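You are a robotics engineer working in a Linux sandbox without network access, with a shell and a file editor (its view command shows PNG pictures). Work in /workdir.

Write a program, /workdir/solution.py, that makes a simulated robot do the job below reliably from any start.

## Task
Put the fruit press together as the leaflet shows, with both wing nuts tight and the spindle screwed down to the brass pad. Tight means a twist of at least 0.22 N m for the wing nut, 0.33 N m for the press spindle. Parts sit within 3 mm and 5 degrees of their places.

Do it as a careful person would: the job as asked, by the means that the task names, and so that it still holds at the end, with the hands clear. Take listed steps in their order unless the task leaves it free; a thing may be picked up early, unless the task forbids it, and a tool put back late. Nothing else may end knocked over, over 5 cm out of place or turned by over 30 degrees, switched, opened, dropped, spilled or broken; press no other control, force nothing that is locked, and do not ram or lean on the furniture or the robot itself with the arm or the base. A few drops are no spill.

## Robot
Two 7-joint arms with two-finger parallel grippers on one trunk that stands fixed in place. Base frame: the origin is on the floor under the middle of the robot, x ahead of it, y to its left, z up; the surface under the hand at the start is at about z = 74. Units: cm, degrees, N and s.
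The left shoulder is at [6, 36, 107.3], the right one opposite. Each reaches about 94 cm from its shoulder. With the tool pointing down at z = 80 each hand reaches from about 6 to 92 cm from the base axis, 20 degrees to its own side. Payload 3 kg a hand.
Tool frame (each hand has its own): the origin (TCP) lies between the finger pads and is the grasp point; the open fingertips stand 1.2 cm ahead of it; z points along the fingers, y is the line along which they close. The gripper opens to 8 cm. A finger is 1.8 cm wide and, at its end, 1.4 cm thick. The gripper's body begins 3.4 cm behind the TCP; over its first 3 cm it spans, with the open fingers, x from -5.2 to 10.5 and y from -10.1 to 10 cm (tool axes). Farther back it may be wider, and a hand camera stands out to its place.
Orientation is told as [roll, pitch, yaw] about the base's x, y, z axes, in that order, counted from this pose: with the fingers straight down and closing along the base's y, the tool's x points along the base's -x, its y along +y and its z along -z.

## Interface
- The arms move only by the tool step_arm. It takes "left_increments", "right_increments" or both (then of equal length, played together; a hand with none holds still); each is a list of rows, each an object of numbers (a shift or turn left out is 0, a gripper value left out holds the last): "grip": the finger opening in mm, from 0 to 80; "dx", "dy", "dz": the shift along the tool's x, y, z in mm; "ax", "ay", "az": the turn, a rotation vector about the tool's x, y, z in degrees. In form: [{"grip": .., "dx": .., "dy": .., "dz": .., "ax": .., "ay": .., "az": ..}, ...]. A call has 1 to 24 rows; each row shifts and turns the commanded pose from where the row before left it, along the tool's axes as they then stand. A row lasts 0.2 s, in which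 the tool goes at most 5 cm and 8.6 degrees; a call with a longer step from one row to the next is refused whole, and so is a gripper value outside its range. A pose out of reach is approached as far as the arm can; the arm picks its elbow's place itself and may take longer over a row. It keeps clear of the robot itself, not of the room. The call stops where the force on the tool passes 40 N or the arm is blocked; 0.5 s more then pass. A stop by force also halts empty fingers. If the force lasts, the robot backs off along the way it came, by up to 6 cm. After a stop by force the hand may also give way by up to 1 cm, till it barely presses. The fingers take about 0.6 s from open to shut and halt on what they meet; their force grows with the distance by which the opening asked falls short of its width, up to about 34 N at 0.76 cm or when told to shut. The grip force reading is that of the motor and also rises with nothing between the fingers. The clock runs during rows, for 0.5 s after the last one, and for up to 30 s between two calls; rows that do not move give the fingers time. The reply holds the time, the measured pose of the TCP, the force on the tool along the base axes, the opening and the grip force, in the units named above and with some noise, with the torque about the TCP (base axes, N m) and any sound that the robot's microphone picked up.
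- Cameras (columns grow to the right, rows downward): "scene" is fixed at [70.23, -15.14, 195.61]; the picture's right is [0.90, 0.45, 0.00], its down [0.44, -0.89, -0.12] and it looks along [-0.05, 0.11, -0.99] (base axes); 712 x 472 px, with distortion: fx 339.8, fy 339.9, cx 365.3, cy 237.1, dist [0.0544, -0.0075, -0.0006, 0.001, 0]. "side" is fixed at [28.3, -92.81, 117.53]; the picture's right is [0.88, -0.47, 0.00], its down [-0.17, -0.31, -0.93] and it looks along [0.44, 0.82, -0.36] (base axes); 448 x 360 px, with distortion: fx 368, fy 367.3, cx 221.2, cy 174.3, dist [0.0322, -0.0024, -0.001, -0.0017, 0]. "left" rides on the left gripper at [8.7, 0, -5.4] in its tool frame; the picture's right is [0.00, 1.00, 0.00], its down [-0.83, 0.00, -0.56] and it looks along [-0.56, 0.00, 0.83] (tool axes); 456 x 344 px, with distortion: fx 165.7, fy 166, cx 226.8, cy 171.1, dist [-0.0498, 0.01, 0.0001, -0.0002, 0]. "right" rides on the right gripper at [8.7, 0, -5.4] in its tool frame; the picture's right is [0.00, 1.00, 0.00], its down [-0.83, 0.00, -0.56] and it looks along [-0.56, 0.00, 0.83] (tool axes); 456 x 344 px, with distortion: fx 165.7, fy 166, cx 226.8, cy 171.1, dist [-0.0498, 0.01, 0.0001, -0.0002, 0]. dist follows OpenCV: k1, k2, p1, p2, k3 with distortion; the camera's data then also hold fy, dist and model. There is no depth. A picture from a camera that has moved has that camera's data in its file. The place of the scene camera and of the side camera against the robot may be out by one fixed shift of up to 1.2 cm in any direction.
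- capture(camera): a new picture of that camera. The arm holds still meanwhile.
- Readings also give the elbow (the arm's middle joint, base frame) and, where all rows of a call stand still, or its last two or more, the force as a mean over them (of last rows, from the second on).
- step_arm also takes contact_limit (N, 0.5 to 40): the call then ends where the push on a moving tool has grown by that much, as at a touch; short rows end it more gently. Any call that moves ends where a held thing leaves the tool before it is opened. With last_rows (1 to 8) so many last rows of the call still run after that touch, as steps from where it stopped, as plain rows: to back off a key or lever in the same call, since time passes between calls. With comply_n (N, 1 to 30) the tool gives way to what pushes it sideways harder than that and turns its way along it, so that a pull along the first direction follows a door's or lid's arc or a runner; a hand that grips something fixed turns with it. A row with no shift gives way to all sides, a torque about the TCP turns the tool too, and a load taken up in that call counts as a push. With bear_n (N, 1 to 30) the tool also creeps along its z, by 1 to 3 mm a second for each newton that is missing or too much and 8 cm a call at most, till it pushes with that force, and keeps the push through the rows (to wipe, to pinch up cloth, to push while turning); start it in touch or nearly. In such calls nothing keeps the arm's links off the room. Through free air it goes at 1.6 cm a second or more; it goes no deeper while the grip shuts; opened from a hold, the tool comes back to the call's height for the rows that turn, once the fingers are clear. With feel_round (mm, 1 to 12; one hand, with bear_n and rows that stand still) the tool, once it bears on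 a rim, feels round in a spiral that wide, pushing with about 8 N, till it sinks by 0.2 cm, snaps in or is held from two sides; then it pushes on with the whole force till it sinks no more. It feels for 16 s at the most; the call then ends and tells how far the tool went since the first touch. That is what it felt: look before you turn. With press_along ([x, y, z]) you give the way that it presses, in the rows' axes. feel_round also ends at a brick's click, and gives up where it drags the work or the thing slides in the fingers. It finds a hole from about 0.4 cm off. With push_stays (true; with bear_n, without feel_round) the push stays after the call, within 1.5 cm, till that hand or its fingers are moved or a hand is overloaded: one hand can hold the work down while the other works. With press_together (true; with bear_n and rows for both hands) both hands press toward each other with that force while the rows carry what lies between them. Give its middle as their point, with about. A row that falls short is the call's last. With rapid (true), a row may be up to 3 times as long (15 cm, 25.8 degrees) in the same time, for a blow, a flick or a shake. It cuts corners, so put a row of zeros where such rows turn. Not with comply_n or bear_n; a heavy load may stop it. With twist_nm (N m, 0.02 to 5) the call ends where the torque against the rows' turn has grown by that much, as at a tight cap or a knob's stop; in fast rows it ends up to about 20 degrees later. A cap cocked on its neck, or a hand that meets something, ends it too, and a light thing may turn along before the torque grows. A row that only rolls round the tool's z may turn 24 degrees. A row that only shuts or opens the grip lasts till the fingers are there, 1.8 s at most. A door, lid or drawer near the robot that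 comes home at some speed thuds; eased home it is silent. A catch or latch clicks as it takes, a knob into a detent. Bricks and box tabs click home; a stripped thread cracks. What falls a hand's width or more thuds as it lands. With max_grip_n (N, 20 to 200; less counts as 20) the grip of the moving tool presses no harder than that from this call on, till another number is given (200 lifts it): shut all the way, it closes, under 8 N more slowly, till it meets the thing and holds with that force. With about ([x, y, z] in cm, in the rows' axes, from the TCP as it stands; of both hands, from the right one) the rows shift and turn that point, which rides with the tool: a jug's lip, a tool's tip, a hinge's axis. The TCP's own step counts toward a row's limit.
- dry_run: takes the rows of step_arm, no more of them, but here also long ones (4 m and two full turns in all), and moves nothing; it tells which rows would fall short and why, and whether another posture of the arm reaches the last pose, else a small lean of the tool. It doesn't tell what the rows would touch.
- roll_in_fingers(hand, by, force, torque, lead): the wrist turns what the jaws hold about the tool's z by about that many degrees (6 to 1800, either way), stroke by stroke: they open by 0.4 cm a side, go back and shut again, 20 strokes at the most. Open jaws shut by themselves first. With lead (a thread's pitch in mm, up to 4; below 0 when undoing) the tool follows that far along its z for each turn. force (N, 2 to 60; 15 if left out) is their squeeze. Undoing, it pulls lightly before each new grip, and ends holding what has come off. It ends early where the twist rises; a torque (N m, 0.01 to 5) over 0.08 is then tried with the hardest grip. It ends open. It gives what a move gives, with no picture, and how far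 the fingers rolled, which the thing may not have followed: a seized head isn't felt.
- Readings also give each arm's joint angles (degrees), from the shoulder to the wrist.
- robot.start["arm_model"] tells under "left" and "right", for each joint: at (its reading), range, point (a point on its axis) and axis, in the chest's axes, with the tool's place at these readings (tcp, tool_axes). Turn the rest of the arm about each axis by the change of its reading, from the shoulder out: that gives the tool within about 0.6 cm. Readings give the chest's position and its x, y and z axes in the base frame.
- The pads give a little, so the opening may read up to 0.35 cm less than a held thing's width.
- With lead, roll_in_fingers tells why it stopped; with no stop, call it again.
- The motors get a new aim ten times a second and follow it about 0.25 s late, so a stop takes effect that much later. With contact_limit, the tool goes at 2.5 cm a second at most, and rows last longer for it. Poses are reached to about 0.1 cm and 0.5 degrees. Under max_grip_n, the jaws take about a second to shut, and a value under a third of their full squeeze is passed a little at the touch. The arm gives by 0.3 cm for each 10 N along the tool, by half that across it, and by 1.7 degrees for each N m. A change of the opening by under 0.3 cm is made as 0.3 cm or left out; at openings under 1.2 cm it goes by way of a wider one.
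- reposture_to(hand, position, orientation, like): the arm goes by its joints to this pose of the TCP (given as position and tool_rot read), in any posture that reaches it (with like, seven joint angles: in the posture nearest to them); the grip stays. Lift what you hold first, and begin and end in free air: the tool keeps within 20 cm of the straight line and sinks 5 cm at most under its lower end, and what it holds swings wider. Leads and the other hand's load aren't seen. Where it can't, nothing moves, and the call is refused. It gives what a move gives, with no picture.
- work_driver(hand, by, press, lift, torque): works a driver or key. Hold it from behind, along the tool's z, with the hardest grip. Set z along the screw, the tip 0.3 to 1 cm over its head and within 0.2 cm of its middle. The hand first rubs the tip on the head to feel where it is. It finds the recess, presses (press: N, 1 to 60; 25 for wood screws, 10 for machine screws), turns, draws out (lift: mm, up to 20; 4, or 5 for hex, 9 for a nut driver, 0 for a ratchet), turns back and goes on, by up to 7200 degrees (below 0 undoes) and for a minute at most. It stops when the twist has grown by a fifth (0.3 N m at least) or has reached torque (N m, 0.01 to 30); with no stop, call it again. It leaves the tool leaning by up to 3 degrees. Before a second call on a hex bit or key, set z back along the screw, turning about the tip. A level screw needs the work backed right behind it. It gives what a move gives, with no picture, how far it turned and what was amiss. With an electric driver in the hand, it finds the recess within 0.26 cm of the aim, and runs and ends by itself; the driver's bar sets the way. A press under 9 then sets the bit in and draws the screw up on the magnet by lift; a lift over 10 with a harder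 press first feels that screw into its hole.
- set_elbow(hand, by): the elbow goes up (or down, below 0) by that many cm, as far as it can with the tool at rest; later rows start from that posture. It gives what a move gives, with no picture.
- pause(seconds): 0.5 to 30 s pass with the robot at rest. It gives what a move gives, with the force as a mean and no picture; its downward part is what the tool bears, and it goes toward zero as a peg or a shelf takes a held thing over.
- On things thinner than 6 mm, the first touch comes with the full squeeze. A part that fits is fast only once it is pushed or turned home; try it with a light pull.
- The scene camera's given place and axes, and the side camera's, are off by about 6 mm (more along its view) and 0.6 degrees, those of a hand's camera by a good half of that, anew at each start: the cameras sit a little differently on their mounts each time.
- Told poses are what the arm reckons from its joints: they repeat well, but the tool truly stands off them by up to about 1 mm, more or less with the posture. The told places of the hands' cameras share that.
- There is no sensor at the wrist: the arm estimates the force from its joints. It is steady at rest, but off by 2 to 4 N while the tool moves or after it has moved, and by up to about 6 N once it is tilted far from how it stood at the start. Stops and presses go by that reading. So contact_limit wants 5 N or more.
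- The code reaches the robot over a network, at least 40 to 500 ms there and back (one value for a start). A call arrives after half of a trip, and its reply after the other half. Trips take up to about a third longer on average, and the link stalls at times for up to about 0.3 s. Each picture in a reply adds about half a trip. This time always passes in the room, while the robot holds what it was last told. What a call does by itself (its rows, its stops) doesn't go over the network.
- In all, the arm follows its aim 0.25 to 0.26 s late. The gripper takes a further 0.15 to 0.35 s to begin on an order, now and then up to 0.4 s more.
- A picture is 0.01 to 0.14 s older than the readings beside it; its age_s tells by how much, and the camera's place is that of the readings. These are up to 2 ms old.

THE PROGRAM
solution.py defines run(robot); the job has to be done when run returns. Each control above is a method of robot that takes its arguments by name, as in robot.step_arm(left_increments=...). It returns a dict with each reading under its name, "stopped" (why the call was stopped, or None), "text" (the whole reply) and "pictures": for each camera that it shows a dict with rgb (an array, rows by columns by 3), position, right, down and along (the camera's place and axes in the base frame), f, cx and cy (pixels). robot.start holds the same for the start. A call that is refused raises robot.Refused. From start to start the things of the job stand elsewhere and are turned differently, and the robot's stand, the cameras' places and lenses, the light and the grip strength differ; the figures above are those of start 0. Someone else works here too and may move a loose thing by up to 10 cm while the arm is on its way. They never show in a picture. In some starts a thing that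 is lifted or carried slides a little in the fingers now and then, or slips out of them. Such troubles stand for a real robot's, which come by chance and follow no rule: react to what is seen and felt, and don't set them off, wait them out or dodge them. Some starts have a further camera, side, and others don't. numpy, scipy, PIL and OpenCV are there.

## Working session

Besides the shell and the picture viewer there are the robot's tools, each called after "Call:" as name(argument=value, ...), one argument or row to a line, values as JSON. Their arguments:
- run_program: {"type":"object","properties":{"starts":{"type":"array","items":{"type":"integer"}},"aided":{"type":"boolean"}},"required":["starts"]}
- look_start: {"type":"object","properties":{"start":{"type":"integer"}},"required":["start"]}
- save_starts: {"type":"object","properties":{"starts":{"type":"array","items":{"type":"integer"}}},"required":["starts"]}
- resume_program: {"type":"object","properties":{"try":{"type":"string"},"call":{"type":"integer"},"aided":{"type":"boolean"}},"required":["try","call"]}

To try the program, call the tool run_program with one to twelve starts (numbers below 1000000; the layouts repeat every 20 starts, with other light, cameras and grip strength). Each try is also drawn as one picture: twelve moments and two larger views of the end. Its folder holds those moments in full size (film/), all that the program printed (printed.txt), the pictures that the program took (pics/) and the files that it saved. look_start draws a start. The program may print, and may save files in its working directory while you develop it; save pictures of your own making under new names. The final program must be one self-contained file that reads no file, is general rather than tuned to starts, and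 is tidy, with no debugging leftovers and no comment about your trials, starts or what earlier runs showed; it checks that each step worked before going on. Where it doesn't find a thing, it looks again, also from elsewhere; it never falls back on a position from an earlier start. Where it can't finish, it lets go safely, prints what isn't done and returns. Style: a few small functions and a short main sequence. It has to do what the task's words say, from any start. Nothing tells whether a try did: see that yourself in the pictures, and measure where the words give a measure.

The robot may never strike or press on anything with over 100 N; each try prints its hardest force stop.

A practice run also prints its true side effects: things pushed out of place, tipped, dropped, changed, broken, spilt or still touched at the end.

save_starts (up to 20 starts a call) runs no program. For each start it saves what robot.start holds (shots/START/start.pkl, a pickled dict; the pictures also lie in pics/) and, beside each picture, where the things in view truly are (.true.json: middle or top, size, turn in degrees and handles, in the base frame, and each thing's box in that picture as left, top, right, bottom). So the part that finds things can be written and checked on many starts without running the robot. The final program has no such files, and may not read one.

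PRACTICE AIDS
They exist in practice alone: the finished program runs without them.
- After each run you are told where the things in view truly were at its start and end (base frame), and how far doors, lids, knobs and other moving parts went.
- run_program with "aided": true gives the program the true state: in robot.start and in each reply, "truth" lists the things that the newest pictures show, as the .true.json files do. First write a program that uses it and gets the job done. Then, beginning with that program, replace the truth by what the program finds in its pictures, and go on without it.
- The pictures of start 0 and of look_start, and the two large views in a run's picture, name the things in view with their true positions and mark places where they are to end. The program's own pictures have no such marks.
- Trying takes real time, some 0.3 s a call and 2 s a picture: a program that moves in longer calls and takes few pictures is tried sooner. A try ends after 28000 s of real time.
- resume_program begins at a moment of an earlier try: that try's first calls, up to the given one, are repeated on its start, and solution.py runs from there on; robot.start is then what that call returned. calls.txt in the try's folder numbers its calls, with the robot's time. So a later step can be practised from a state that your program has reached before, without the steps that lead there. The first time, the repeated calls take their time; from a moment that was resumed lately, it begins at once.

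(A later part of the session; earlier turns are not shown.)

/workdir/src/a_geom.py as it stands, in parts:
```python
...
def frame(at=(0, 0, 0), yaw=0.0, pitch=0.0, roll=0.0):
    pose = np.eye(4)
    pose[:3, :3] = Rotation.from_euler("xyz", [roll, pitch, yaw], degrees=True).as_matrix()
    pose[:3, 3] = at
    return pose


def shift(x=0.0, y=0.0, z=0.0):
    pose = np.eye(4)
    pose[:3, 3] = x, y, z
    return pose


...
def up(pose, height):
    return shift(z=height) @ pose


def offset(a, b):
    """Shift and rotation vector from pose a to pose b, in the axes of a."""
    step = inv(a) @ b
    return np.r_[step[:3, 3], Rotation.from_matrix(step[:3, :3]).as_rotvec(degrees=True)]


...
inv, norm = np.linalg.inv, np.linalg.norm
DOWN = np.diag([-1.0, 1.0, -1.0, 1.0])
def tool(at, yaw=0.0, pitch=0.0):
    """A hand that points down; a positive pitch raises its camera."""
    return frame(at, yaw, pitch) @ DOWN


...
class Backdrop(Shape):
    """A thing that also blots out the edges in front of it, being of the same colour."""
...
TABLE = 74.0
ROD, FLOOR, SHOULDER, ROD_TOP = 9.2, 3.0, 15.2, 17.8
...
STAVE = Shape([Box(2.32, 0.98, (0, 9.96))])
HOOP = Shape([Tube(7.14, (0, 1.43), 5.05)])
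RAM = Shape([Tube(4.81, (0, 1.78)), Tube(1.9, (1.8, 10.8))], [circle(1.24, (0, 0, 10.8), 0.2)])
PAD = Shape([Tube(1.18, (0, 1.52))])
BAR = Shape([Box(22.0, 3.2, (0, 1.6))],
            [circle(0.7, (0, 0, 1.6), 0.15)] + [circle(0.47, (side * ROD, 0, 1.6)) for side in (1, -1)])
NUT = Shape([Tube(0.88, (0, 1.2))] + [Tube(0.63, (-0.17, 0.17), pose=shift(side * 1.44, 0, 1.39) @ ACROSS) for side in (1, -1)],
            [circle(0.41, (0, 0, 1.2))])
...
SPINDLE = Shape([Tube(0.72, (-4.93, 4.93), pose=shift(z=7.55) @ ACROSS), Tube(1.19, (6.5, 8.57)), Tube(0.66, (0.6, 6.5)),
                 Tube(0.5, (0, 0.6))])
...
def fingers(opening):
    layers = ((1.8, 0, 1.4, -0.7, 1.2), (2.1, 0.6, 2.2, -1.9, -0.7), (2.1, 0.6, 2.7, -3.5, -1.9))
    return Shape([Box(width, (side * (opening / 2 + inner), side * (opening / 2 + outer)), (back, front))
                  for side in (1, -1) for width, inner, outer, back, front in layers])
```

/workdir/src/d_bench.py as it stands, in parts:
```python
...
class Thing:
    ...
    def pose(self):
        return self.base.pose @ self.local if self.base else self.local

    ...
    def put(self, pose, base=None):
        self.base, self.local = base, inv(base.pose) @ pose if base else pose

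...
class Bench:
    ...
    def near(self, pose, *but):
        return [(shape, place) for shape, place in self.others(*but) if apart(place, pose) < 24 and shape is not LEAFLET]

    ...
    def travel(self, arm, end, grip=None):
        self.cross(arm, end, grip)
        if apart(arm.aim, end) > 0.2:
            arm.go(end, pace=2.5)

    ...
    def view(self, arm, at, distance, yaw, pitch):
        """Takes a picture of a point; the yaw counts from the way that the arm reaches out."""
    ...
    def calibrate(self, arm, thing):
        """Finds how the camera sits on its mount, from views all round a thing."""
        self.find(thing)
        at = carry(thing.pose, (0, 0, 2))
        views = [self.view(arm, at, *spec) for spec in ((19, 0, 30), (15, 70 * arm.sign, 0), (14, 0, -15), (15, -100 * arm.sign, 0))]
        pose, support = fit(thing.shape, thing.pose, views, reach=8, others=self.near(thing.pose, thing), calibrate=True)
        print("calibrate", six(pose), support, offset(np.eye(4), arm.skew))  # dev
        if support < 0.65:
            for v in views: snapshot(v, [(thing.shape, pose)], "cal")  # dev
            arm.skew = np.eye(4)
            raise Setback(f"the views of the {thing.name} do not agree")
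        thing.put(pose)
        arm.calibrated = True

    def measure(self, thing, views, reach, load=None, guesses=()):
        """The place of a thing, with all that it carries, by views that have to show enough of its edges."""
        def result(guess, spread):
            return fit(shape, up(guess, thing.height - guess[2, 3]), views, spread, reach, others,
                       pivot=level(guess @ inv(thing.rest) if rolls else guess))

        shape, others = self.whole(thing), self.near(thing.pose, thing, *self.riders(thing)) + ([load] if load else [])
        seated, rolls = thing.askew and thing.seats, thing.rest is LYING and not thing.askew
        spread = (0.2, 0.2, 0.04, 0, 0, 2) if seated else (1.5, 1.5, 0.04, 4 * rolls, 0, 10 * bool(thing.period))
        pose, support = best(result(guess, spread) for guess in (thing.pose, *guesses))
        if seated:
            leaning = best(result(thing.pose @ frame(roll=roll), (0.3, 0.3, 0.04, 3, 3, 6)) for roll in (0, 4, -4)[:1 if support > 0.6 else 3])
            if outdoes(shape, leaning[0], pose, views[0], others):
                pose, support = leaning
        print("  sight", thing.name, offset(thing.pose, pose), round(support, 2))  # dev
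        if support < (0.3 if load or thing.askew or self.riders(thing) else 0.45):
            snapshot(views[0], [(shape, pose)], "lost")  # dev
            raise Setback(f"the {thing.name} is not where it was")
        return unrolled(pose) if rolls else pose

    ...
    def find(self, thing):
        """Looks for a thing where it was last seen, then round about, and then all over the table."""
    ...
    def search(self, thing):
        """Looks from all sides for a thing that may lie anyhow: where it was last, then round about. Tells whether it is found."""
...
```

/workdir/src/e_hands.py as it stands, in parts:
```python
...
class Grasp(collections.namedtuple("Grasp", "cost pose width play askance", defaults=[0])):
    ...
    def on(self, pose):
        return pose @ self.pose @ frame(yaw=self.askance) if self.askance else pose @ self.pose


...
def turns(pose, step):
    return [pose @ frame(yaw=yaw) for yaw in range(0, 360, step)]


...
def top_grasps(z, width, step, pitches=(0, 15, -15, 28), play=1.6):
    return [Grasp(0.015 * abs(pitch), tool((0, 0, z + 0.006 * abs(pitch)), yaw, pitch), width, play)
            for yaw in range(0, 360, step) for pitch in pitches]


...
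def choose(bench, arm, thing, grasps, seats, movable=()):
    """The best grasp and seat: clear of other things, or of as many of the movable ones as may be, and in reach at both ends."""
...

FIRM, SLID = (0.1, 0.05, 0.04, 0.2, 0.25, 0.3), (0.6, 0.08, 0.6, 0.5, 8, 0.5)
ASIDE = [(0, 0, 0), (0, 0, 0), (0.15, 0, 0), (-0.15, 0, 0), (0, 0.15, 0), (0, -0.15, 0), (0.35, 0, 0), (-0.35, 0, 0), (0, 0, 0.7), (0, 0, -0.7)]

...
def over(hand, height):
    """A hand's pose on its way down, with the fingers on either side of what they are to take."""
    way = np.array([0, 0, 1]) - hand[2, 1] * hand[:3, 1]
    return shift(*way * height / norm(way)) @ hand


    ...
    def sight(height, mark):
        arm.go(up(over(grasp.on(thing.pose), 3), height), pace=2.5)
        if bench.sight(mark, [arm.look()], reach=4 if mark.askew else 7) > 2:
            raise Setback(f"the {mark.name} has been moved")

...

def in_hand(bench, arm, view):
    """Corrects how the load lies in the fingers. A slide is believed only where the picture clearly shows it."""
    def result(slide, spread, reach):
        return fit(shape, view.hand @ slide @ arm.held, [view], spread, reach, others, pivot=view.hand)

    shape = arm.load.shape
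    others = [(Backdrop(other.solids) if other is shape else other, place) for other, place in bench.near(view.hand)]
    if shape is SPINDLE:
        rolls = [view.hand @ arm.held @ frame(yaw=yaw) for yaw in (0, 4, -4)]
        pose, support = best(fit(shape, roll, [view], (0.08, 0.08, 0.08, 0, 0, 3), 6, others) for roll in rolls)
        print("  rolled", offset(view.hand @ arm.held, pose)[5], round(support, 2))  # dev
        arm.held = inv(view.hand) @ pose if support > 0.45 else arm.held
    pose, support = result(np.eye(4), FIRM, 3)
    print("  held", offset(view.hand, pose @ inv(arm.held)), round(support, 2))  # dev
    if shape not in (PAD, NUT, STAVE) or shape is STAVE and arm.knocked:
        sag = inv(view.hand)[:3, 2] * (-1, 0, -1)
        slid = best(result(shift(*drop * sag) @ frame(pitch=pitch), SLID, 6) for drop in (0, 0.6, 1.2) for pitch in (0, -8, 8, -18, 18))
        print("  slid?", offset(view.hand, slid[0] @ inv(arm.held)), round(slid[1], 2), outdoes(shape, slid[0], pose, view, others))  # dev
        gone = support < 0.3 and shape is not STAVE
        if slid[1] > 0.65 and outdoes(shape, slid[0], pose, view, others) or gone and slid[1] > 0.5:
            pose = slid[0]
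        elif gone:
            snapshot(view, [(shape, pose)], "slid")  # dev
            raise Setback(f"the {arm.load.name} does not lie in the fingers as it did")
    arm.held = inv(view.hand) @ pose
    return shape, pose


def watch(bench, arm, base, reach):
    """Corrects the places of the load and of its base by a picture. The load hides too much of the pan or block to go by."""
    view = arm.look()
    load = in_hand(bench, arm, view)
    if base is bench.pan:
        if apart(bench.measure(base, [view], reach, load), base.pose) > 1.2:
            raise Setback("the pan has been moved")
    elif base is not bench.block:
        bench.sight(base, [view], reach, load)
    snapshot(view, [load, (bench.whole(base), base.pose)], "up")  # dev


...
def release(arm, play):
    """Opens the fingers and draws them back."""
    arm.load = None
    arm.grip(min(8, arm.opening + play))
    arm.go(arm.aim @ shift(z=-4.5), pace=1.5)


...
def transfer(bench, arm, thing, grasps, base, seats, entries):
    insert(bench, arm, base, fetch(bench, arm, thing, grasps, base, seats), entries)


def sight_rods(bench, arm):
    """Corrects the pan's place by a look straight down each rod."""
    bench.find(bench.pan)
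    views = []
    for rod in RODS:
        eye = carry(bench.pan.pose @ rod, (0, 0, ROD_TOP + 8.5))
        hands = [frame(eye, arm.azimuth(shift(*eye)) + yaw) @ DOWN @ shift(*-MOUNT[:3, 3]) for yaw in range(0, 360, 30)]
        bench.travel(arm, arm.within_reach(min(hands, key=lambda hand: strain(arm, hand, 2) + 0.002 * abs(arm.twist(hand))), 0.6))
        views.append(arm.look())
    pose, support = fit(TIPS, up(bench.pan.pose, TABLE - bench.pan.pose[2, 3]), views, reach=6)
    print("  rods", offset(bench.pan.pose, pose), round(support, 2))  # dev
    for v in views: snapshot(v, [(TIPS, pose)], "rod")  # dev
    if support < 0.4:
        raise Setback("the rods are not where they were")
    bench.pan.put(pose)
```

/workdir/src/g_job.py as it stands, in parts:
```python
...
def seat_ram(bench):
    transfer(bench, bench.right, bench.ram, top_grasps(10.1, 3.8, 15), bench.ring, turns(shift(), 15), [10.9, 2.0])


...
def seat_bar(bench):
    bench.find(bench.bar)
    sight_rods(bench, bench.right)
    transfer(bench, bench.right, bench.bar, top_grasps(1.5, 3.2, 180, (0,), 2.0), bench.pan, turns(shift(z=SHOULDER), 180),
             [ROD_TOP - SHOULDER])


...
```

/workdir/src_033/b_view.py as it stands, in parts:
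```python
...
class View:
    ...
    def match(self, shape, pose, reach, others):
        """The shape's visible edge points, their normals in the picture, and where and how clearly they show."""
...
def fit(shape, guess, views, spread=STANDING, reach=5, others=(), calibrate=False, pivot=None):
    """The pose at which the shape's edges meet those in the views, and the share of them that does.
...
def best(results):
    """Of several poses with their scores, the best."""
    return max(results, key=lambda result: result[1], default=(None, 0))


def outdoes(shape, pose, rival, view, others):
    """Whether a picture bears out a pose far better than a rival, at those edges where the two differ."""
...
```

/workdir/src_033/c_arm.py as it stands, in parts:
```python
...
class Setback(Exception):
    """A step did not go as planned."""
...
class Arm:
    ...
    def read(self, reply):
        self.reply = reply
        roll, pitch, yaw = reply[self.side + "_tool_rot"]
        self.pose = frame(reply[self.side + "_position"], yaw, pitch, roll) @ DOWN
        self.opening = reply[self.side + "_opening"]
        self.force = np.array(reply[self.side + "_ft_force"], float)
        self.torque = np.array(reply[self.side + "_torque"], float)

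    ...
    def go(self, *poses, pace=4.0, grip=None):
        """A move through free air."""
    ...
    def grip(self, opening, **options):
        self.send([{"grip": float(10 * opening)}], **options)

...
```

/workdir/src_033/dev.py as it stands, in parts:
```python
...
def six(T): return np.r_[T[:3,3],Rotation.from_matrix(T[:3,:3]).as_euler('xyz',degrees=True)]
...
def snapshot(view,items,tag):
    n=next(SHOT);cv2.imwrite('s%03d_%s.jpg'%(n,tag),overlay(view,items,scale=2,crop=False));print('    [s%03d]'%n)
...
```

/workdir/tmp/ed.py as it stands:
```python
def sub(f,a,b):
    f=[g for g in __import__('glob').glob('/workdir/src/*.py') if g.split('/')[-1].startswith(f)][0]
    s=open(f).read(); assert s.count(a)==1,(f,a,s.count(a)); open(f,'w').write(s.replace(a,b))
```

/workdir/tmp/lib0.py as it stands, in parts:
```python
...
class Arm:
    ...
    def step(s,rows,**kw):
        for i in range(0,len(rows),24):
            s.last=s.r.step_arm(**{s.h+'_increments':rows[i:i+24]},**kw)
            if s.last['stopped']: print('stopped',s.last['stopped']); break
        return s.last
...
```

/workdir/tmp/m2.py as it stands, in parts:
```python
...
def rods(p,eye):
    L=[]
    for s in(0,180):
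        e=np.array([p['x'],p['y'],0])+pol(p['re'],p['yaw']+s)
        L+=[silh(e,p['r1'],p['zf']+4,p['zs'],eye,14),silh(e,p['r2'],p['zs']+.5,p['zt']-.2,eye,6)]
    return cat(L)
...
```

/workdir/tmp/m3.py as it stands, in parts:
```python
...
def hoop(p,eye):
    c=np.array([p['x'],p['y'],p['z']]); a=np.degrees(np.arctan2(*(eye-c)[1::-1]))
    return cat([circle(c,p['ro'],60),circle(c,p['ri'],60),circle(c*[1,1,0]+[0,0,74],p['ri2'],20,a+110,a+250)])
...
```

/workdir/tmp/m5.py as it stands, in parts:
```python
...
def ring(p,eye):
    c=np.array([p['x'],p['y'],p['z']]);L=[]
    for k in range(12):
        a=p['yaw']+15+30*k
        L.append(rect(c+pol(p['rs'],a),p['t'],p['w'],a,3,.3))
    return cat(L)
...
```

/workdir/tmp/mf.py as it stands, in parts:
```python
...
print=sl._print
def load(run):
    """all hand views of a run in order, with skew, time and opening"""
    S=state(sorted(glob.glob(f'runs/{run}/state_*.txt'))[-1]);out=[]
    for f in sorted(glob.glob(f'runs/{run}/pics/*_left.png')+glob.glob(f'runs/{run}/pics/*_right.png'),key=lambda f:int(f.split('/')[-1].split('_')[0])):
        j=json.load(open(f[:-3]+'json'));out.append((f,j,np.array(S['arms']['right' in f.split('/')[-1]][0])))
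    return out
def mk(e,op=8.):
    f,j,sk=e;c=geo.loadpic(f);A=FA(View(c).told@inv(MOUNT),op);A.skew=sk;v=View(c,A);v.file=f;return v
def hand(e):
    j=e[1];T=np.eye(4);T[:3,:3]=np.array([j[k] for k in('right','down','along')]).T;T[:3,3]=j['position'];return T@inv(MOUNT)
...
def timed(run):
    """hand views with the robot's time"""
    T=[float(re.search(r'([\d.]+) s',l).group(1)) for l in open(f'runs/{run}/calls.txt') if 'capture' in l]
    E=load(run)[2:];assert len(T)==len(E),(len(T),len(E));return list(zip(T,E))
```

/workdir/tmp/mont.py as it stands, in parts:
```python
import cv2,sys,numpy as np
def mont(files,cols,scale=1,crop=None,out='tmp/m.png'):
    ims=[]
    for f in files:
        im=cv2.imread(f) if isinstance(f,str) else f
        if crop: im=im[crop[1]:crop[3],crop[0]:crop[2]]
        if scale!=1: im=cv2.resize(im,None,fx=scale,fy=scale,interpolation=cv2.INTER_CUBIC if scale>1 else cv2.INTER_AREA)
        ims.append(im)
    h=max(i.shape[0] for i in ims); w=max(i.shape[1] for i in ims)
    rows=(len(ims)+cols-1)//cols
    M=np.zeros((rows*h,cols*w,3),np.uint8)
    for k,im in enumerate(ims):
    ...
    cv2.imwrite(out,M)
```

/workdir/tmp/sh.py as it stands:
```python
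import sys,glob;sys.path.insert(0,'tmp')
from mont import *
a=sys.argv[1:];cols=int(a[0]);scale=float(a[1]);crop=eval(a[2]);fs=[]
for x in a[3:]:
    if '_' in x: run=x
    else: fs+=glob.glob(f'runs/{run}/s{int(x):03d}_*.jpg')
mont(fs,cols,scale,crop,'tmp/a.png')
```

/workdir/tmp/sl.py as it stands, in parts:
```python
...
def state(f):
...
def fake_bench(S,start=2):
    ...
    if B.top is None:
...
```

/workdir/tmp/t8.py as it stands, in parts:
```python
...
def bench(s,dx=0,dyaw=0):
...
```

```bash
cd /workdir; cat > tmp/t45.py <<'E'
from mf import *
for run in sys.argv[1:]:
    fs=sorted(glob.glob(f'runs/{run}/state_*.txt'));SS=[state(f) for f in fs];ts=[int(f[-9:-4])/10 for f in fs]+[9999]
    k0=max(i for i,S in enumerate(SS) if S['things'][6][0] is None)
    print(run)
    for k in range(k0,len(SS)):
        B=fake_bench(SS[k]);E=[e for t,e in timed(run) if ts[k]<t<ts[k+1] and 'right' in e[0]]
        for e in E:
            v=mk(e,2.3)
            if norm(v.hand[:2,3]-B.ram.pose[:2,3])>22: continue
            oth=B.near(B.ram.pose,B.ram)+([(BAR,B.pan.pose@shift(z=SHOULDER))] if k==k0+1 and 0 else [])
            r,s=fit(RAM,B.ram.pose,[v],(.5,.5,.02,0,0,0),3,oth)
            h,s2=fit(HOOP,B.hoop.pose,[v],(.5,.5,.02,0,0,0),4,B.near(B.ram.pose,B.hoop))
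            n=len(v.match(RAM,r,1.5,oth)[0])
            print(k-k0,six(v.hand@DOWN)[[0,1,2,5]],'ram',six(r)[:2],round(s,2),n,'hoop',six(h)[:2],round(s2,2),'diff',(r-h)[:2,3])
E
python3 tmp/t45.py 034_start112 034_start117
```

```text
034_start112
0 [63.56 -4.87 95.4  72.95] ram [63.54 -4.93] 0.94 173 hoop [63.5  -4.95] 0.86 diff [0.03 0.03]
0 [63.62 -4.86 90.36 72.94] ram [63.55 -4.9 ] 0.73 142 hoop [63.51 -4.93] 0.9 diff [0.03 0.03]
0 [63.59 -4.83 93.64 72.92] ram [63.55 -4.92] 0.75 171 hoop [63.5  -4.94] 0.93 diff [0.04 0.01]
1 [62.99 12.67 94.86 94.78] ram [63.56 -4.87] 0.0 0 hoop [63.49 -4.84] 0.91 diff [ 0.06 -0.03]
1 [64.67 -5.88 94.93 80.47] ram [63.58 -4.98] 0.71 122 hoop [63.51 -4.91] 0.96 diff [ 0.07 -0.06]
1 [63.49 -5.   94.82 88.3 ] ram [63.56 -4.87] 0.0 126 hoop [63.53 -4.94] 0.54 diff [0.02 0.07]
1 [63.55 -5.   93.74 88.29] ram [63.56 -4.87] 0.0 125 hoop [63.54 -4.97] 0.6 diff [0.02 0.09]
1 [63.52 -4.98 92.54 88.3 ] ram [63.56 -4.87] 0.0 117 hoop [63.54 -4.97] 0.6 diff [0.01 0.09]
1 [63.49 -4.92 95.21 88.29] ram [63.72 -4.81] 0.16 115 hoop [63.52 -4.95] 0.72 diff [0.2  0.14]
2 [ 49.26 -15.33  87.73  25.67] ram [63.56 -4.7 ] 0.0 0 hoop [63.51 -4.75] 0.0 diff [0.05 0.05]
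2 [ 45.76 -16.44  84.46   4.48] ram [63.56 -4.7 ] 0.0 0 hoop [63.51 -4.75] 0.0 diff [0.05 0.05]
2 [ 45.67 -16.47  78.44   4.48] ram [63.56 -4.7 ] 0.0 0 hoop [63.51 -4.75] 0.0 diff [0.05 0.05]
2 [  63.38  -14.12   94.18 -154.31] ram [63.66 -4.93] 0.6 84 hoop [63.57 -4.93] 0.88 diff [ 0.09 -0.  ]
2 [  63.29  -14.17   94.18 -154.32] ram [63.66 -4.92] 0.56 84 hoop [63.57 -4.93] 0.91 diff [0.08 0.01]
2 [ 63.19 -14.31  97.   135.82] ram [63.65 -4.95] 0.86 29 hoop [63.55 -4.98] 0.93 diff [0.1  0.03]
3 [46.61 -9.52 86.4  33.06] ram [63.56 -4.7 ] 0.0 0 hoop [63.51 -4.75] 0.0 diff [0.05 0.05]
3 [ 43.33 -11.66  84.36  73.27] ram [63.56 -4.7 ] 0.0 1 hoop [63.51 -4.75] 0.0 diff [0.05 0.05]
3 [ 43.3  -11.69  78.44  72.82] ram [63.56 -4.7 ] 0.0 0 hoop [63.51 -4.75] 0.0 diff [0.05 0.05]
3 [  63.75    4.28   94.07 -139.95] ram [63.63 -4.67] 0.95 22 hoop [63.53 -4.92] 0.88 diff [0.1  0.25]
3 [  63.74    4.04   94.08 -140.48] ram [63.67 -4.62] 0.71 27 hoop [63.53 -4.93] 0.88 diff [0.14 0.31]
3 [ 63.66   3.92  96.96 105.82] ram [63.53 -4.68] 0.64 84 hoop [63.39 -4.85] 0.95 diff [0.14 0.17]
4 [  63.57   -5.15   99.19 -146.87] ram [63.65 -4.63] 0.42 84 hoop [63.45 -4.83] 0.82 diff [0.2 0.2]
4 [  63.38   -4.97   99.1  -146.37] ram [63.66 -4.62] 0.53 81 hoop [63.45 -4.83] 0.81 diff [0.21 0.21]
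4 [ 63.36  -4.98 101.08  18.78] ram [63.43 -4.75] 0.92 86 hoop [63.37 -4.87] 0.83 diff [0.05 0.11]
034_start117
0 [64.29 -3.7  91.51 75.49] ram [64.25 -3.58] 0.79 160 hoop [64.21 -3.62] 0.9 diff [0.04 0.05]
0 [64.32 -3.6  90.34 75.49] ram [64.25 -3.6 ] 0.77 141 hoop [64.21 -3.63] 0.91 diff [0.04 0.03]
0 [64.32 -3.62 93.73 75.43] ram [64.27 -3.69] 0.78 172 hoop [64.22 -3.64] 0.94 diff [ 0.05 -0.04]
1 [67.79 -4.11 94.92 81.09] ram [64.28 -3.69] 0.85 133 hoop [64.22 -3.62] 0.94 diff [ 0.06 -0.07]
1 [60.8  13.82 94.9  96.44] ram [64.26 -3.56] 0.0 0 hoop [64.22 -3.53] 0.96 diff [ 0.03 -0.03]
1 [ 64.14  -3.71  94.66 104.25] ram [64.26 -3.56] 0.0 126 hoop [64.25 -3.64] 0.49 diff [0.01 0.08]
1 [ 64.1   -3.79  93.61 104.25] ram [64.26 -3.56] 0.0 123 hoop [64.24 -3.63] 0.58 diff [0.02 0.08]
1 [ 64.16  -3.78  92.47 104.59] ram [64.26 -3.56] 0.0 118 hoop [64.25 -3.64] 0.59 diff [0.01 0.08]
1 [ 64.13  -3.7   95.12 104.62] ram [64.37 -3.8 ] 0.22 139 hoop [64.24 -3.66] 0.71 diff [ 0.13 -0.14]
2 [  66.41  -12.59   94.17 -153.84] ram [64.36 -3.61] 0.64 66 hoop [64.32 -3.58] 0.92 diff [ 0.05 -0.03]
2 [ 66.46 -12.62  97.02 131.69] ram [64.34 -3.69] 1.0 24 hoop [64.27 -3.66] 0.87 diff [ 0.06 -0.02]
3 [  61.85    5.2    94.23 -138.45] ram [64.35 -3.48] 0.76 34 hoop [64.31 -3.53] 0.95 diff [0.04 0.05]
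3 [ 61.84   5.22  97.   -13.8 ] ram [64.18 -3.47] 0.9 31 hoop [64.18 -3.54] 0.89 diff [-0.    0.08]
4 [  64.34   -3.69   99.22 -146.14] ram [64.31 -3.49] 0.67 93 hoop [64.27 -3.54] 0.87 diff [0.04 0.06]
4 [ 64.14  -3.64 101.19   7.  ] ram [64.26 -3.59] 0.94 84 hoop [64.15 -3.59] 0.86 diff [ 0.11 -0.  ]
```

```bash
cd /workdir; cat > tmp/scan.py <<'E'
import sys,re,glob,numpy as np
for run in sorted(sum((glob.glob(f'runs/{a}*') for a in sys.argv[1:]),[])):
    L=open(run+'/log.txt').read().split('\n');step='';out=[];tw=[];low=[];turn=None;mins={}
    for n,l in enumerate(L,1):
        if l.startswith('#####'): step=l[6:]
        m=re.match(r'  (sight \w+|held|stands|rods|rolled) .* ([\d.]+)$',l)
        if m:
            k=(m[1]+':'+step.replace('seat_','').replace('fasten_','f_')) ;v=float(m[2])
            if v<mins.get(k,(9,))[0]: mins[k]=(v,n)
        m=re.match(r'  lowered, (\S+) left',l)
        if m and not(-.3<float(m[1])<.3 or step in('seat_ram',) and 2.3<float(m[1])<2.9 or step=='seat_ring' and 12.4<float(m[1])<13): out.append(f'{n}:{step} left {m[1]}')
        m=re.match(r'  stroke \[.*?\] ([\d.]+) t',l)
        if m: turn=m[1]
        if l.startswith('  twists'): tw.append(turn+' turns '+l[9:][-22:])
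        if l.startswith('  touch at') and abs(float(l.split()[-1]))>.3: out.append(f'{n}:{step} touch {float(l.split()[-1]):.2f}')
        if l.startswith('  slid?') and l.endswith('True') or l.startswith(('Setback','dry','  unwind','  centre','  lies','The ','Not','@@@')): out.append(f'{n}:{step} '+l[:110])
        if l.startswith('calibrate'): out.append('cal %s %s'%(re.search(r'\] ([\d.]{4})',l)[1],l[l.rindex('['):]))
    print('=====',run);print(*out,sep='\n');print(*tw,sep='\n');print('low:',*[f'{k} {v[0]}@{v[1]};' for k,v in mins.items() if v[0]<.55])
E
python3 tmp/scan.py 034
```

```text
===== runs/034_start112
cal 0.98 [ 0.08  0.37 -0.42  0.37  0.16  0.34]
77:calibrate Setback with the check of the left camera: the ring is not to be seen in its place.
cal 0.92 [-0.17  0.28 -0.93  0.02  0.16  0.16]
228:seat_stave   unwind [105.3, 36.7, -89.8, 139.5, 15.5, 45.6, 86.6] [8.7, -13.1, -0.6, 133.3, -0.3, 59.8, 91.8] [ 52.56  29
246:seat_stave   unwind [-100.1, -39.7, 140.0, 107.0, 28.8, 20.3, 9.7] [43.7, 30.3, -4.1, 75.8, 2.0, 74.1, 22.8] [ 59.87 -10.
588:fasten_spindle   slid? [-0.07  0.   -0.04 -0.08 -1.95 -0.03] 0.8 True
635:fasten_spindle The press is together.
5.42 turns 2 0.43 0.6  0.68 0.93]
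5.54 turns   0.47 0.71 0.62 0.9 ]
3.24 turns 3 0.32 0.52 0.61 0.73]
low: sight ring:calibrate 0.36@46; held:stave 0.5@361; rolled:f_spindle 0.45@562; held:f_spindle 0.44@563;
===== runs/034_start114
cal 0.96 [-0.15 -0.22 -0.05 -0.08  0.03  0.02]
cal 0.94 [-0.06  0.11  0.55  0.34  0.35  0.22]
261:seat_stave   unwind [-63.1, -36.4, 103.5, 143.5, 37.6, 18.9, 32.3] [27.7, -6.4, 1.5, 126.2, 0.2, 59.9, 49.4] [ 50.49  11.
400:seat_bar   slid? [ 0.03 -0.01  0.31  0.04 -0.76 -0.12] 0.81 True
518:fasten_spindle touch 0.45
535:fasten_spindle The press is together.
5.46 turns [0.45 0.61 0.59 0.71]
5.42 turns [0.38 0.64 0.85]
3.99 turns [0.53 0.75 0.79]
low: sight stave:stave 0.46@211; held:pad 0.0@363; held:bar 0.37@399;
===== runs/034_start115
cal 0.90 [-0.37 -0.03 -0.18 -0.47  0.08 -0.27]
cal 0.95 [-0.19 -0.27  0.24  0.02  0.24 -0.24]
262:seat_stave   unwind [-56.6, -37.7, 105.9, 138.7, 30.2, 23.2, 46.0] [35.6, -3.1, 4.8, 122.3, 0.3, 60.7, 57.5] [ 46.21   1.
511:fasten_spindle The press is together.
5.43 turns 9 0.49 0.56 0.69 0.88]
5.29 turns .08  0.11  0.01  0.07]
5.30 turns 6 0.52 0.6  0.67 0.67]
3.55 turns 3 0.37 0.42 0.78 1.25]
low:
===== runs/034_start117
cal 0.94 [ 0.25  0.37 -0.09  0.15 -0.12  0.08]
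cal 0.93 [ 0.49 -0.05  0.38  0.09  0.07  0.37]
278:seat_stave   unwind [-87.1, -42.0, 121.9, 115.4, 17.7, 32.4, 60.1] [39.5, 15.8, -6.2, 97.8, 1.9, 66.4, 62.1] [ 58.96   0.
488:fasten_spindle   unwind [97.0, 26.1, -75.3, 158.9, 104.8, 14.0, -67.8] [0.3, -31.8, -0.1, 149.9, -0.1, 61.9, 8.3] [ 42.94 -35
499:fasten_spindle   slid? [-0.09  0.01 -0.03 -0.04 -1.79 -0.1 ] 0.76 True
504:fasten_spindle   slid? [-0.03 -0.   -0.08 -0.04 -1.93 -0.06] 0.74 True
509:fasten_spindle   slid? [-0.03  0.   -0.09  0.   -2.19  0.02] 0.76 True
514:fasten_spindle   slid? [-0.03 -0.   -0.07  0.03 -1.67  0.01] 0.73 True
518:fasten_spindle left 2.75
525:fasten_spindle left 2.79
528:fasten_spindle   slid? [ 0.12  0.    0.26 -0.15  6.43 -0.18] 0.77 True
568:fasten_spindle The press is together.
5.43 turns 4 0.41 0.61 0.68 0.7 ]
3.64 turns 4 0.16 0.14 0.1  0.18]
5.23 turns 8 0.37 0.43 0.63 0.81]
3.24 turns 5 0.55 0.5  0.6  1.25]
low: held:stave 0.0@195;
```

```bash
cd /workdir; sed -n 188,202p runs/034_start117/log.txt | cut -c1-140; sed -n 489,545p runs/034_start117/log.txt | cut -c1-140; sed -n 585,600p runs/034_start112/log.txt | cut -c1-140
```

```text
choose stave 0.45 [ 42.13  32.62  84.29  -0.    -7.   -85.68] [ 67.19   1.45  87.17   0.    -7.   -30.62]
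  sight rack [ 0.   -0.   -0.01  0.    0.    0.11] 0.84
  sight stave [-0.03 -0.05  0.    0.    0.    0.96] 0.74
  shut t=404.9 [ 42.22  32.63  84.36   0.    -6.9  -84.5 ] F [-0.4  0.   1.1] T [ 0.03 -0.04  0.21] open 0.93 37.8  
  held [-0.04 -0.01 -0.02  0.11 -0.   -0.03] 0.93
  sight ring [ 0.06  0.09 -0.1   0.    0.   -0.21] 0.83
    [s024]
  held [0. 0. 0. 0. 0. 0.] 0.0
  sight ring [-0.05 -0.06  0.04  0.    0.   -0.03] 0.77
    [s025]
  miss [ 0.05 -0.12  0.03 -0.09  0.2   0.3 ]
  STOP t=420.4 [ 67.16   1.55  87.2    0.1   -7.1  -30.5 ] F [-2.4 -0.7  0.4] T [ 0.05 -0.21  0.1 ] open 0.93 37.4 stopped in row 6 (left ha
  lowered, 0.04 left t=420.4 [ 67.16   1.55  87.2    0.1   -7.1  -30.5 ] F [-2.4 -0.7  0.4] T [ 0.05 -0.21  0.1 ] open 0.93 37.4 stopped in 
  stands [ 0.01 -0.02  0.01  0.39  0.13  0.08] 0.63
    [s026]
  sight spindle [ 0.03 -0.09 -0.04 -0.2   0.   -1.85] 0.77
  sight spindle [-0.03 -0.1  -0.03 -0.81 -0.   -0.63] 0.82
  shut t=1124.8 [ 42.9  -35.97  75.55   0.   -19.7   -8.8 ] F [-1.  -0.7  0.5] T [-0.24 -0.26  0.23] open 1.28 38.0  
  sight block [0.06 0.02 0.06 0.   0.   0.14] 0.81
  rolled 0.7305624189084146 0.69
  held [ 0.01 -0.   -0.01  0.01 -0.06  0.02] 0.7
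  slid? [-0.03  0.02 -0.01 -0.23 -0.69 -0.27] 0.76 False
    [s066]
  rolled -0.11858160416179331 0.7
  held [ 0.   -0.   -0.    0.03 -0.02  0.05] 0.71
  slid? [-0.09  0.01 -0.03 -0.04 -1.79 -0.1 ] 0.76 True
    [s067]
  miss [ 0.24  0.1  -0.13  0.27 -1.96 -0.06]
  rolled 0.06348920850458536 0.67
  held [ 0.    0.    0.   -0.02  0.05 -0.05] 0.66
  slid? [-0.03 -0.   -0.08 -0.04 -1.93 -0.06] 0.74 True
    [s068]
  miss [ 0.24  0.02 -0.03  0.04 -2.09 -0.07]
  rolled 0.07780571033812167 0.68
  held [ 0.    0.   -0.   -0.03  0.01 -0.05] 0.69
  slid? [-0.03  0.   -0.09  0.   -2.19  0.02] 0.76 True
    [s069]
  miss [ 0.25 -0.01  0.01 -0.13 -2.08 -0.02]
  rolled 0.03870905201302175 0.66
  held [-0.   -0.   -0.    0.01 -0.02  0.02] 0.67
  slid? [-0.03 -0.   -0.07  0.03 -1.67  0.01] 0.73 True
    [s070]
  miss [ 0.3  -0.02 -0.02 -0.03 -1.54  0.06]
  STOP t=1148.0 [ 45.63 -45.45  82.23   0.7   72.6   30.2 ] F [-1.9 -5.8 -1. ] T [ 0.09 -0.19 -0.24] open 1.28 38.0 stopped in row 5 (right 
  lowered, 2.75 left t=1148.0 [ 45.63 -45.45  82.23   0.7   72.6   30.2 ] F [-1.9 -5.8 -1. ] T [ 0.09 -0.19 -0.24] open 1.28 38.0 stopped in
  rolled 0.08335778675921733 0.63
  held [ 0.    0.   -0.    0.    0.01  0.01] 0.62
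  slid? [ 0.09  0.    0.21 -0.14  4.87 -0.17] 0.74 False
    [s071]
  miss [-0.04  0.05 -0.01 -0.29 -0.23  0.2 ]
  STOP t=1152.9 [ 45.65 -45.43  82.24   0.7   72.7   29.7 ] F [-1.3 -4.3  0.5] T [ 0.03 -0.17 -0.25] open 1.28 37.9 stopped in row 5 (right 
  lowered, 2.79 left t=1152.9 [ 45.65 -45.43  82.24   0.7   72.7   29.7 ] F [-1.3 -4.3  0.5] T [ 0.03 -0.17 -0.25] open 1.28 37.9 stopped in
  rolled 0.1552627583702616 0.68
  held [ 0.   -0.    0.   -0.01  0.02 -0.02] 0.68
  slid? [ 0.12  0.    0.26 -0.15  6.43 -0.18] 0.77 True
    [s072]
  miss [-0.84  0.01  0.03  0.07  6.29  0.15]
  rolled -0.12665210670718502 0.73
  held [ 0.    0.   -0.   -0.03  0.04 -0.07] 0.73
  slid? [-0.03  0.01 -0.07 -0.13 -1.71 -0.17] 0.69 False
    [s073]
  miss [-0.04 -0.02  0.03 -0.15  0.24  0.09]
  rolled 0.11815802403461086 0.71
  held [-0.    0.    0.   -0.03 -0.01 -0.06] 0.71
  slid? [-0.01  0.   -0.01 -0.1  -0.26 -0.12] 0.71 False
  STOP t=1165.0 [ 45.99 -45.22  79.31  -1.1   66.4   28.5 ] F [-1.8 -5.6  0.3] T [-0.1  -0.16 -0.34] open 1.28 37.9 stopped in row 9 (right 
  lowered, -0.15 left t=1165.0 [ 45.99 -45.22  79.31  -1.1   66.4   28.5 ] F [-1.8 -5.6  0.3] T [-0.1  -0.16 -0.34] open 1.28 37.9 stopped i
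  stands [ 0.12 -0.   -0.14  0.27 -0.67  0.24] 0.84
    [s074]
choose spindle 0.1 [ 45.57 -45.45  82.5    0.     0.   120.23] [64.19 -3.65 98.36  0.    0.   59.71]
  elbow -68.8 -13.7 58.2 [-51.2, -9.7, 39.3]
  sight block [ 0.05 -0.03 -0.01  0.    0.    0.26] 0.76
    [s077]
  rolled -0.006106681732604057 0.66
  held [-0.02  0.    0.02 -0.   -0.05 -0.01] 0.72
  slid? [-0.07  0.   -0.04 -0.08 -1.95 -0.03] 0.8 True
    [s078]
  miss [ 0.23  0.03 -0.08  0.26 -1.93 -0.42]
  rolled -0.08410802387646892 0.76
  held [-0.   -0.   -0.    0.02 -0.06  0.01] 0.76
  slid? [-0.01 -0.   -0.04  0.   -0.94  0.03] 0.81 False
    [s079]
  miss [ 0.05 -0.03  0.04 -0.31  0.06  0.04]
  rolled -0.027346566518237116 0.77
  held [ 0.   -0.   -0.    0.01  0.01 -0.03] 0.74
  slid? [-0.01 -0.   -0.01  0.01 -0.29  0.01] 0.78 False
  STOP t=1478.6 [ 45.95 -45.2   79.49  -0.8   66.9   36.1 ] F [ 2.5  1.  -0.7] T [-0.23  0.34 -0.02] open 1.29 29.7 stopped in row 9 (right 
  lowered, -0.24 left t=1478.6 [ 45.95 -45.2   79.49  -0.8   66.9   36.1 ] F [ 2.5  1.  -0.7] T [-0.23  0.34 -0.02] open 1.29 29.7 stopped i
```

```bash
cd /workdir; python3 tmp/sh.py 4 0.9 "(250,170,670,560)" 034_start117 66 67 68 70 71 72 73 25
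```

```text
(no output)
```

View /workdir/tmp/a.png

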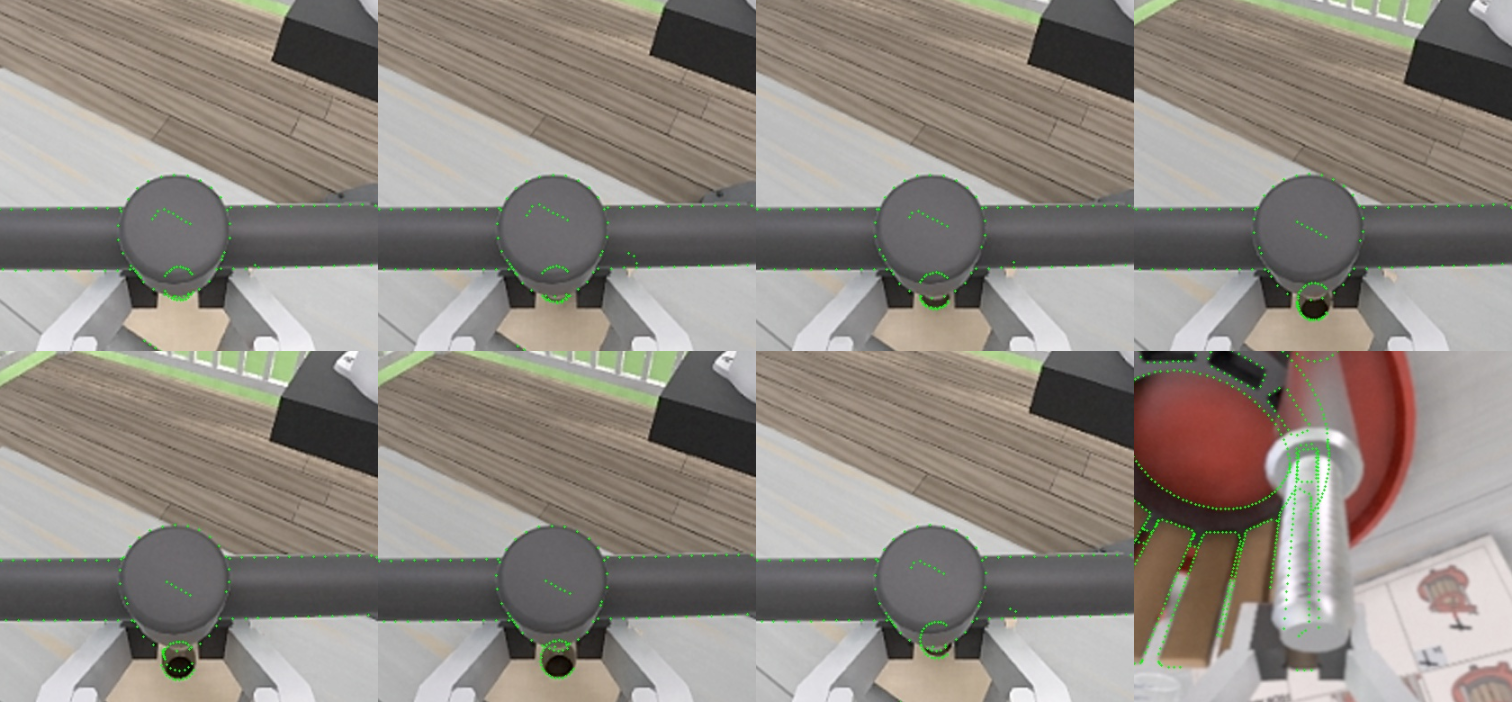

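```bash
cd /workdir; cp -r src src_034; cat > tmp/e54.py <<'E'
from ed import sub
s=open('/workdir/src/e_hands.py').read()
a=s.index('def in_hand(');b=s.index('def watch(')
sub('e_',s[a:b],'''def slid(shape, pose, view, others):
    """The pose that fits a load best if it has slid down or swung in the fingers, and its support."""
    sag = inv(view.hand)[:3, 2] * (-1, 0, -1)
    if shape in (PAD, NUT):
        slides, spread, reach = [shift(*drop * sag) for drop in (0.2, 0.45)], (0.04, 0.05, 0.3, 0.2, 0.25, 0.3), 3
    else:
        slides = [shift(*drop * sag) @ frame(pitch=pitch) for drop in (0, 0.6, 1.2) for pitch in (0, -8, 8, -18, 18)]
        spread, reach = (0.6, 0.08, 0.6, 0.5, 8, 0.5), 6
    return best(fit(shape, view.hand @ slide @ inv(view.hand) @ pose, [view], spread, reach, others, pivot=view.hand) for slide in slides)


def in_hand(bench, arm, view):
    """Corrects how the load lies in the fingers. A slide is believed only where the picture clearly shows it."""
    shape, before = arm.load.shape, view.hand @ arm.held
    others = [(Backdrop(other.solids) if other is shape else other, place) for other, place in bench.near(view.hand)]
    if shape is SPINDLE:
        pose, support = best(fit(shape, before @ frame(yaw=yaw), [view], (0.08, 0.08, 0.08, 0, 0, 3), 6, others) for yaw in (0, 4, -4))
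        print("  rolled", offset(before, pose)[5], round(support, 2))  # dev
        before = pose if support > 0.45 else before
    pose, support = fit(shape, before, [view], (0.1, 0.05, 0.04, 0.2, 0.25, 0.3), 3, others, pivot=view.hand)
    print("  held", offset(view.hand, pose @ inv(before) @ view.hand), round(support, 2))  # dev
    pose = pose if support > 0.4 else before
    if shape is not STAVE or arm.knocked:
        moved, backing = slid(shape, before, view, others)
        gone = support < 0.3 and shape not in (PAD, NUT, STAVE)
        clear = backing > max(0.65, 0 if arm.knocked else support + 0.15) and outdoes(shape, moved, pose, view, others)
        print("  slid?", offset(view.hand, moved @ inv(before) @ view.hand), round(backing, 2), clear or gone and backing > 0.5)  # dev
        if clear or gone and backing > 0.5:
            pose = moved
        elif gone:
            snapshot(view, [(shape, pose)], "slid")  # dev
            raise Setback(f"the {arm.load.name} does not lie in the fingers as it did")
    arm.held = inv(view.hand) @ pose
    return shape, pose


''')
sub('e_','''FIRM, SLID = (0.1, 0.05, 0.04, 0.2, 0.25, 0.3), (0.6, 0.08, 0.6, 0.5, 8, 0.5)
''','')
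sub('e_','''    """Corrects the pan's place by a look straight down each rod."""''','''    """Corrects the pan's place by a look straight down each rod, and gives these views."""''')
sub('e_','''    bench.pan.put(pose)
''','''    bench.pan.put(pose)
    return views


def off_centre(bench, arm, thing):
    """How far a thing in the pan is from the middle between the rods."""
    bench.sight(thing, sight_rods(bench, arm))
    print("  centre", thing.name, (bench.pan.pose - thing.pose)[:2, 3])  # dev
    return (bench.pan.pose - thing.pose)[:2, 3]
''')
sub('g_','''    transfer(bench, bench.right, bench.ram, top_grasps(10.1, 3.8, 15), bench.ring, turns(shift(), 15), [10.9, 2.0])
''','''    bench.find(bench.ram)
    middle = shift(*np.clip(off_centre(bench, bench.right, bench.ring), -0.12, 0.12)) @ bench.ring.pose
    transfer(bench, bench.right, bench.ram, top_grasps(10.1, 3.8, 15), bench.ring, turns(inv(bench.ring.pose) @ middle, 15), [10.9, 2.0])


def centre_ram(bench):
    """The ram has much play in the ring: slides it to the middle if it stands off."""
    arm, ram = bench.right, bench.ram
    for _ in range(3):
        miss = off_centre(bench, arm, ram)
        if norm(miss) < 0.18:
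            break
        grasp, middle = choose(bench, arm, ram, top_grasps(9.9, 3.8, 15, (0, 15, -15)), [shift(*miss) @ ram.pose])
        bench.travel(arm, over(grasp.on(ram.pose), 3), grip=5.4)
        arm.go(grasp.on(ram.pose), pace=1)
        arm.grip(0)
        arm.go(shift(*miss) @ arm.aim)
        ram.put(middle, ram.base)
        release(arm, 1.6)
''')
sub('g_','''    sight_rods(bench, bench.right)
    transfer(bench, bench.right, bench.bar''','''    centre_ram(bench)
    transfer(bench, bench.right, bench.bar''')
sub('d_','''        spread = (0.2, 0.2, 0.04, 0, 0, 2) if seated else (1.5, 1.5, 0.04, 4 * rolls, 0, 10 * bool(thing.period))
''','''        height, turn = 0.04 if views[0].arm.calibrated else 0.6, bool(thing.period) * (1.5 if thing is self.ring and thing.base else 10)
        spread = (0.2, 0.2, 0.04, 0, 0, 2) if seated else (1.5, 1.5, height, 4 * rolls, 0, turn)
''')
sub('d_','''        pose, support = fit(thing.shape, thing.pose, views, reach=8, others=self.near(thing.pose, thing), calibrate=True)
''','''        guess = up(thing.pose, TABLE - thing.pose[2, 3])
        pose, support = fit(thing.shape, guess, views, reach=8, others=self.near(guess, thing), calibrate=True)
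''')
E
python3 tmp/e54.py; cat > tmp/t46.py <<'E'
from mf import *
out=[];sl.print=lambda *a,**k:out.append(' '.join(map(str,a)))
sl.snapshot=lambda *a:None
for run in sys.argv[1:]:
    fs=sorted(glob.glob(f'runs/{run}/state_*.txt'));SS=[state(f) for f in fs];ts=[int(f[-9:-4])/10 for f in fs]+[9999]
    for k in range(len(SS)-1):
        B=fake_bench(SS[k]);B2=fake_bench(SS[k+1])
        for i in (6,10,11):
            if B.things[i].base is None and B2.things[i].base is not None:
                th=B.things[i];goal=B2.things[i].pose;th.local=None;A=B.right;A.load=th;A.held=inv(tool((0,0,2.2 if i==6 else 1.5)));A.knocked=False
                E=[mk(e,2.3 if i==6 else 1.7) for t,e in timed(run) if ts[k]<t<ts[k+1] and 'right' in e[0]]
                E=[v for v in E if norm(v.hand[:2,3]-goal[:2,3])<1.5][:-1]
                for v in E:
                    out.clear();in_hand(B,A,v);print(run[-3:],th.name,*out)
E
python3 tmp/t46.py 034_start114 034_start112 & python3 tmp/t46.py 034_start115 034_start117 032_start13; wait
```

```text
Traceback (most recent call last):
  File "/workdir/tmp/t46.py", line 7, in <module>
    B=fake_bench(SS[k]);B2=fake_bench(SS[k+1])
  File "/workdir/tmp/sl.py", line 26, in fake_bench
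    B.outline_top()
    ~~~~~~~~~~~~~^^
  File "<string>", line 872, in outline_top
ValueError: need at least one array to concatenate
Traceback (most recent call last):
  File "/workdir/tmp/t46.py", line 7, in <module>
    B=fake_bench(SS[k]);B2=fake_bench(SS[k+1])
  File "/workdir/tmp/sl.py", line 26, in fake_bench
    B.outline_top()
    ~~~~~~~~~~~~~^^
  File "<string>", line 872, in outline_top
ValueError: need at least one array to concatenate
```

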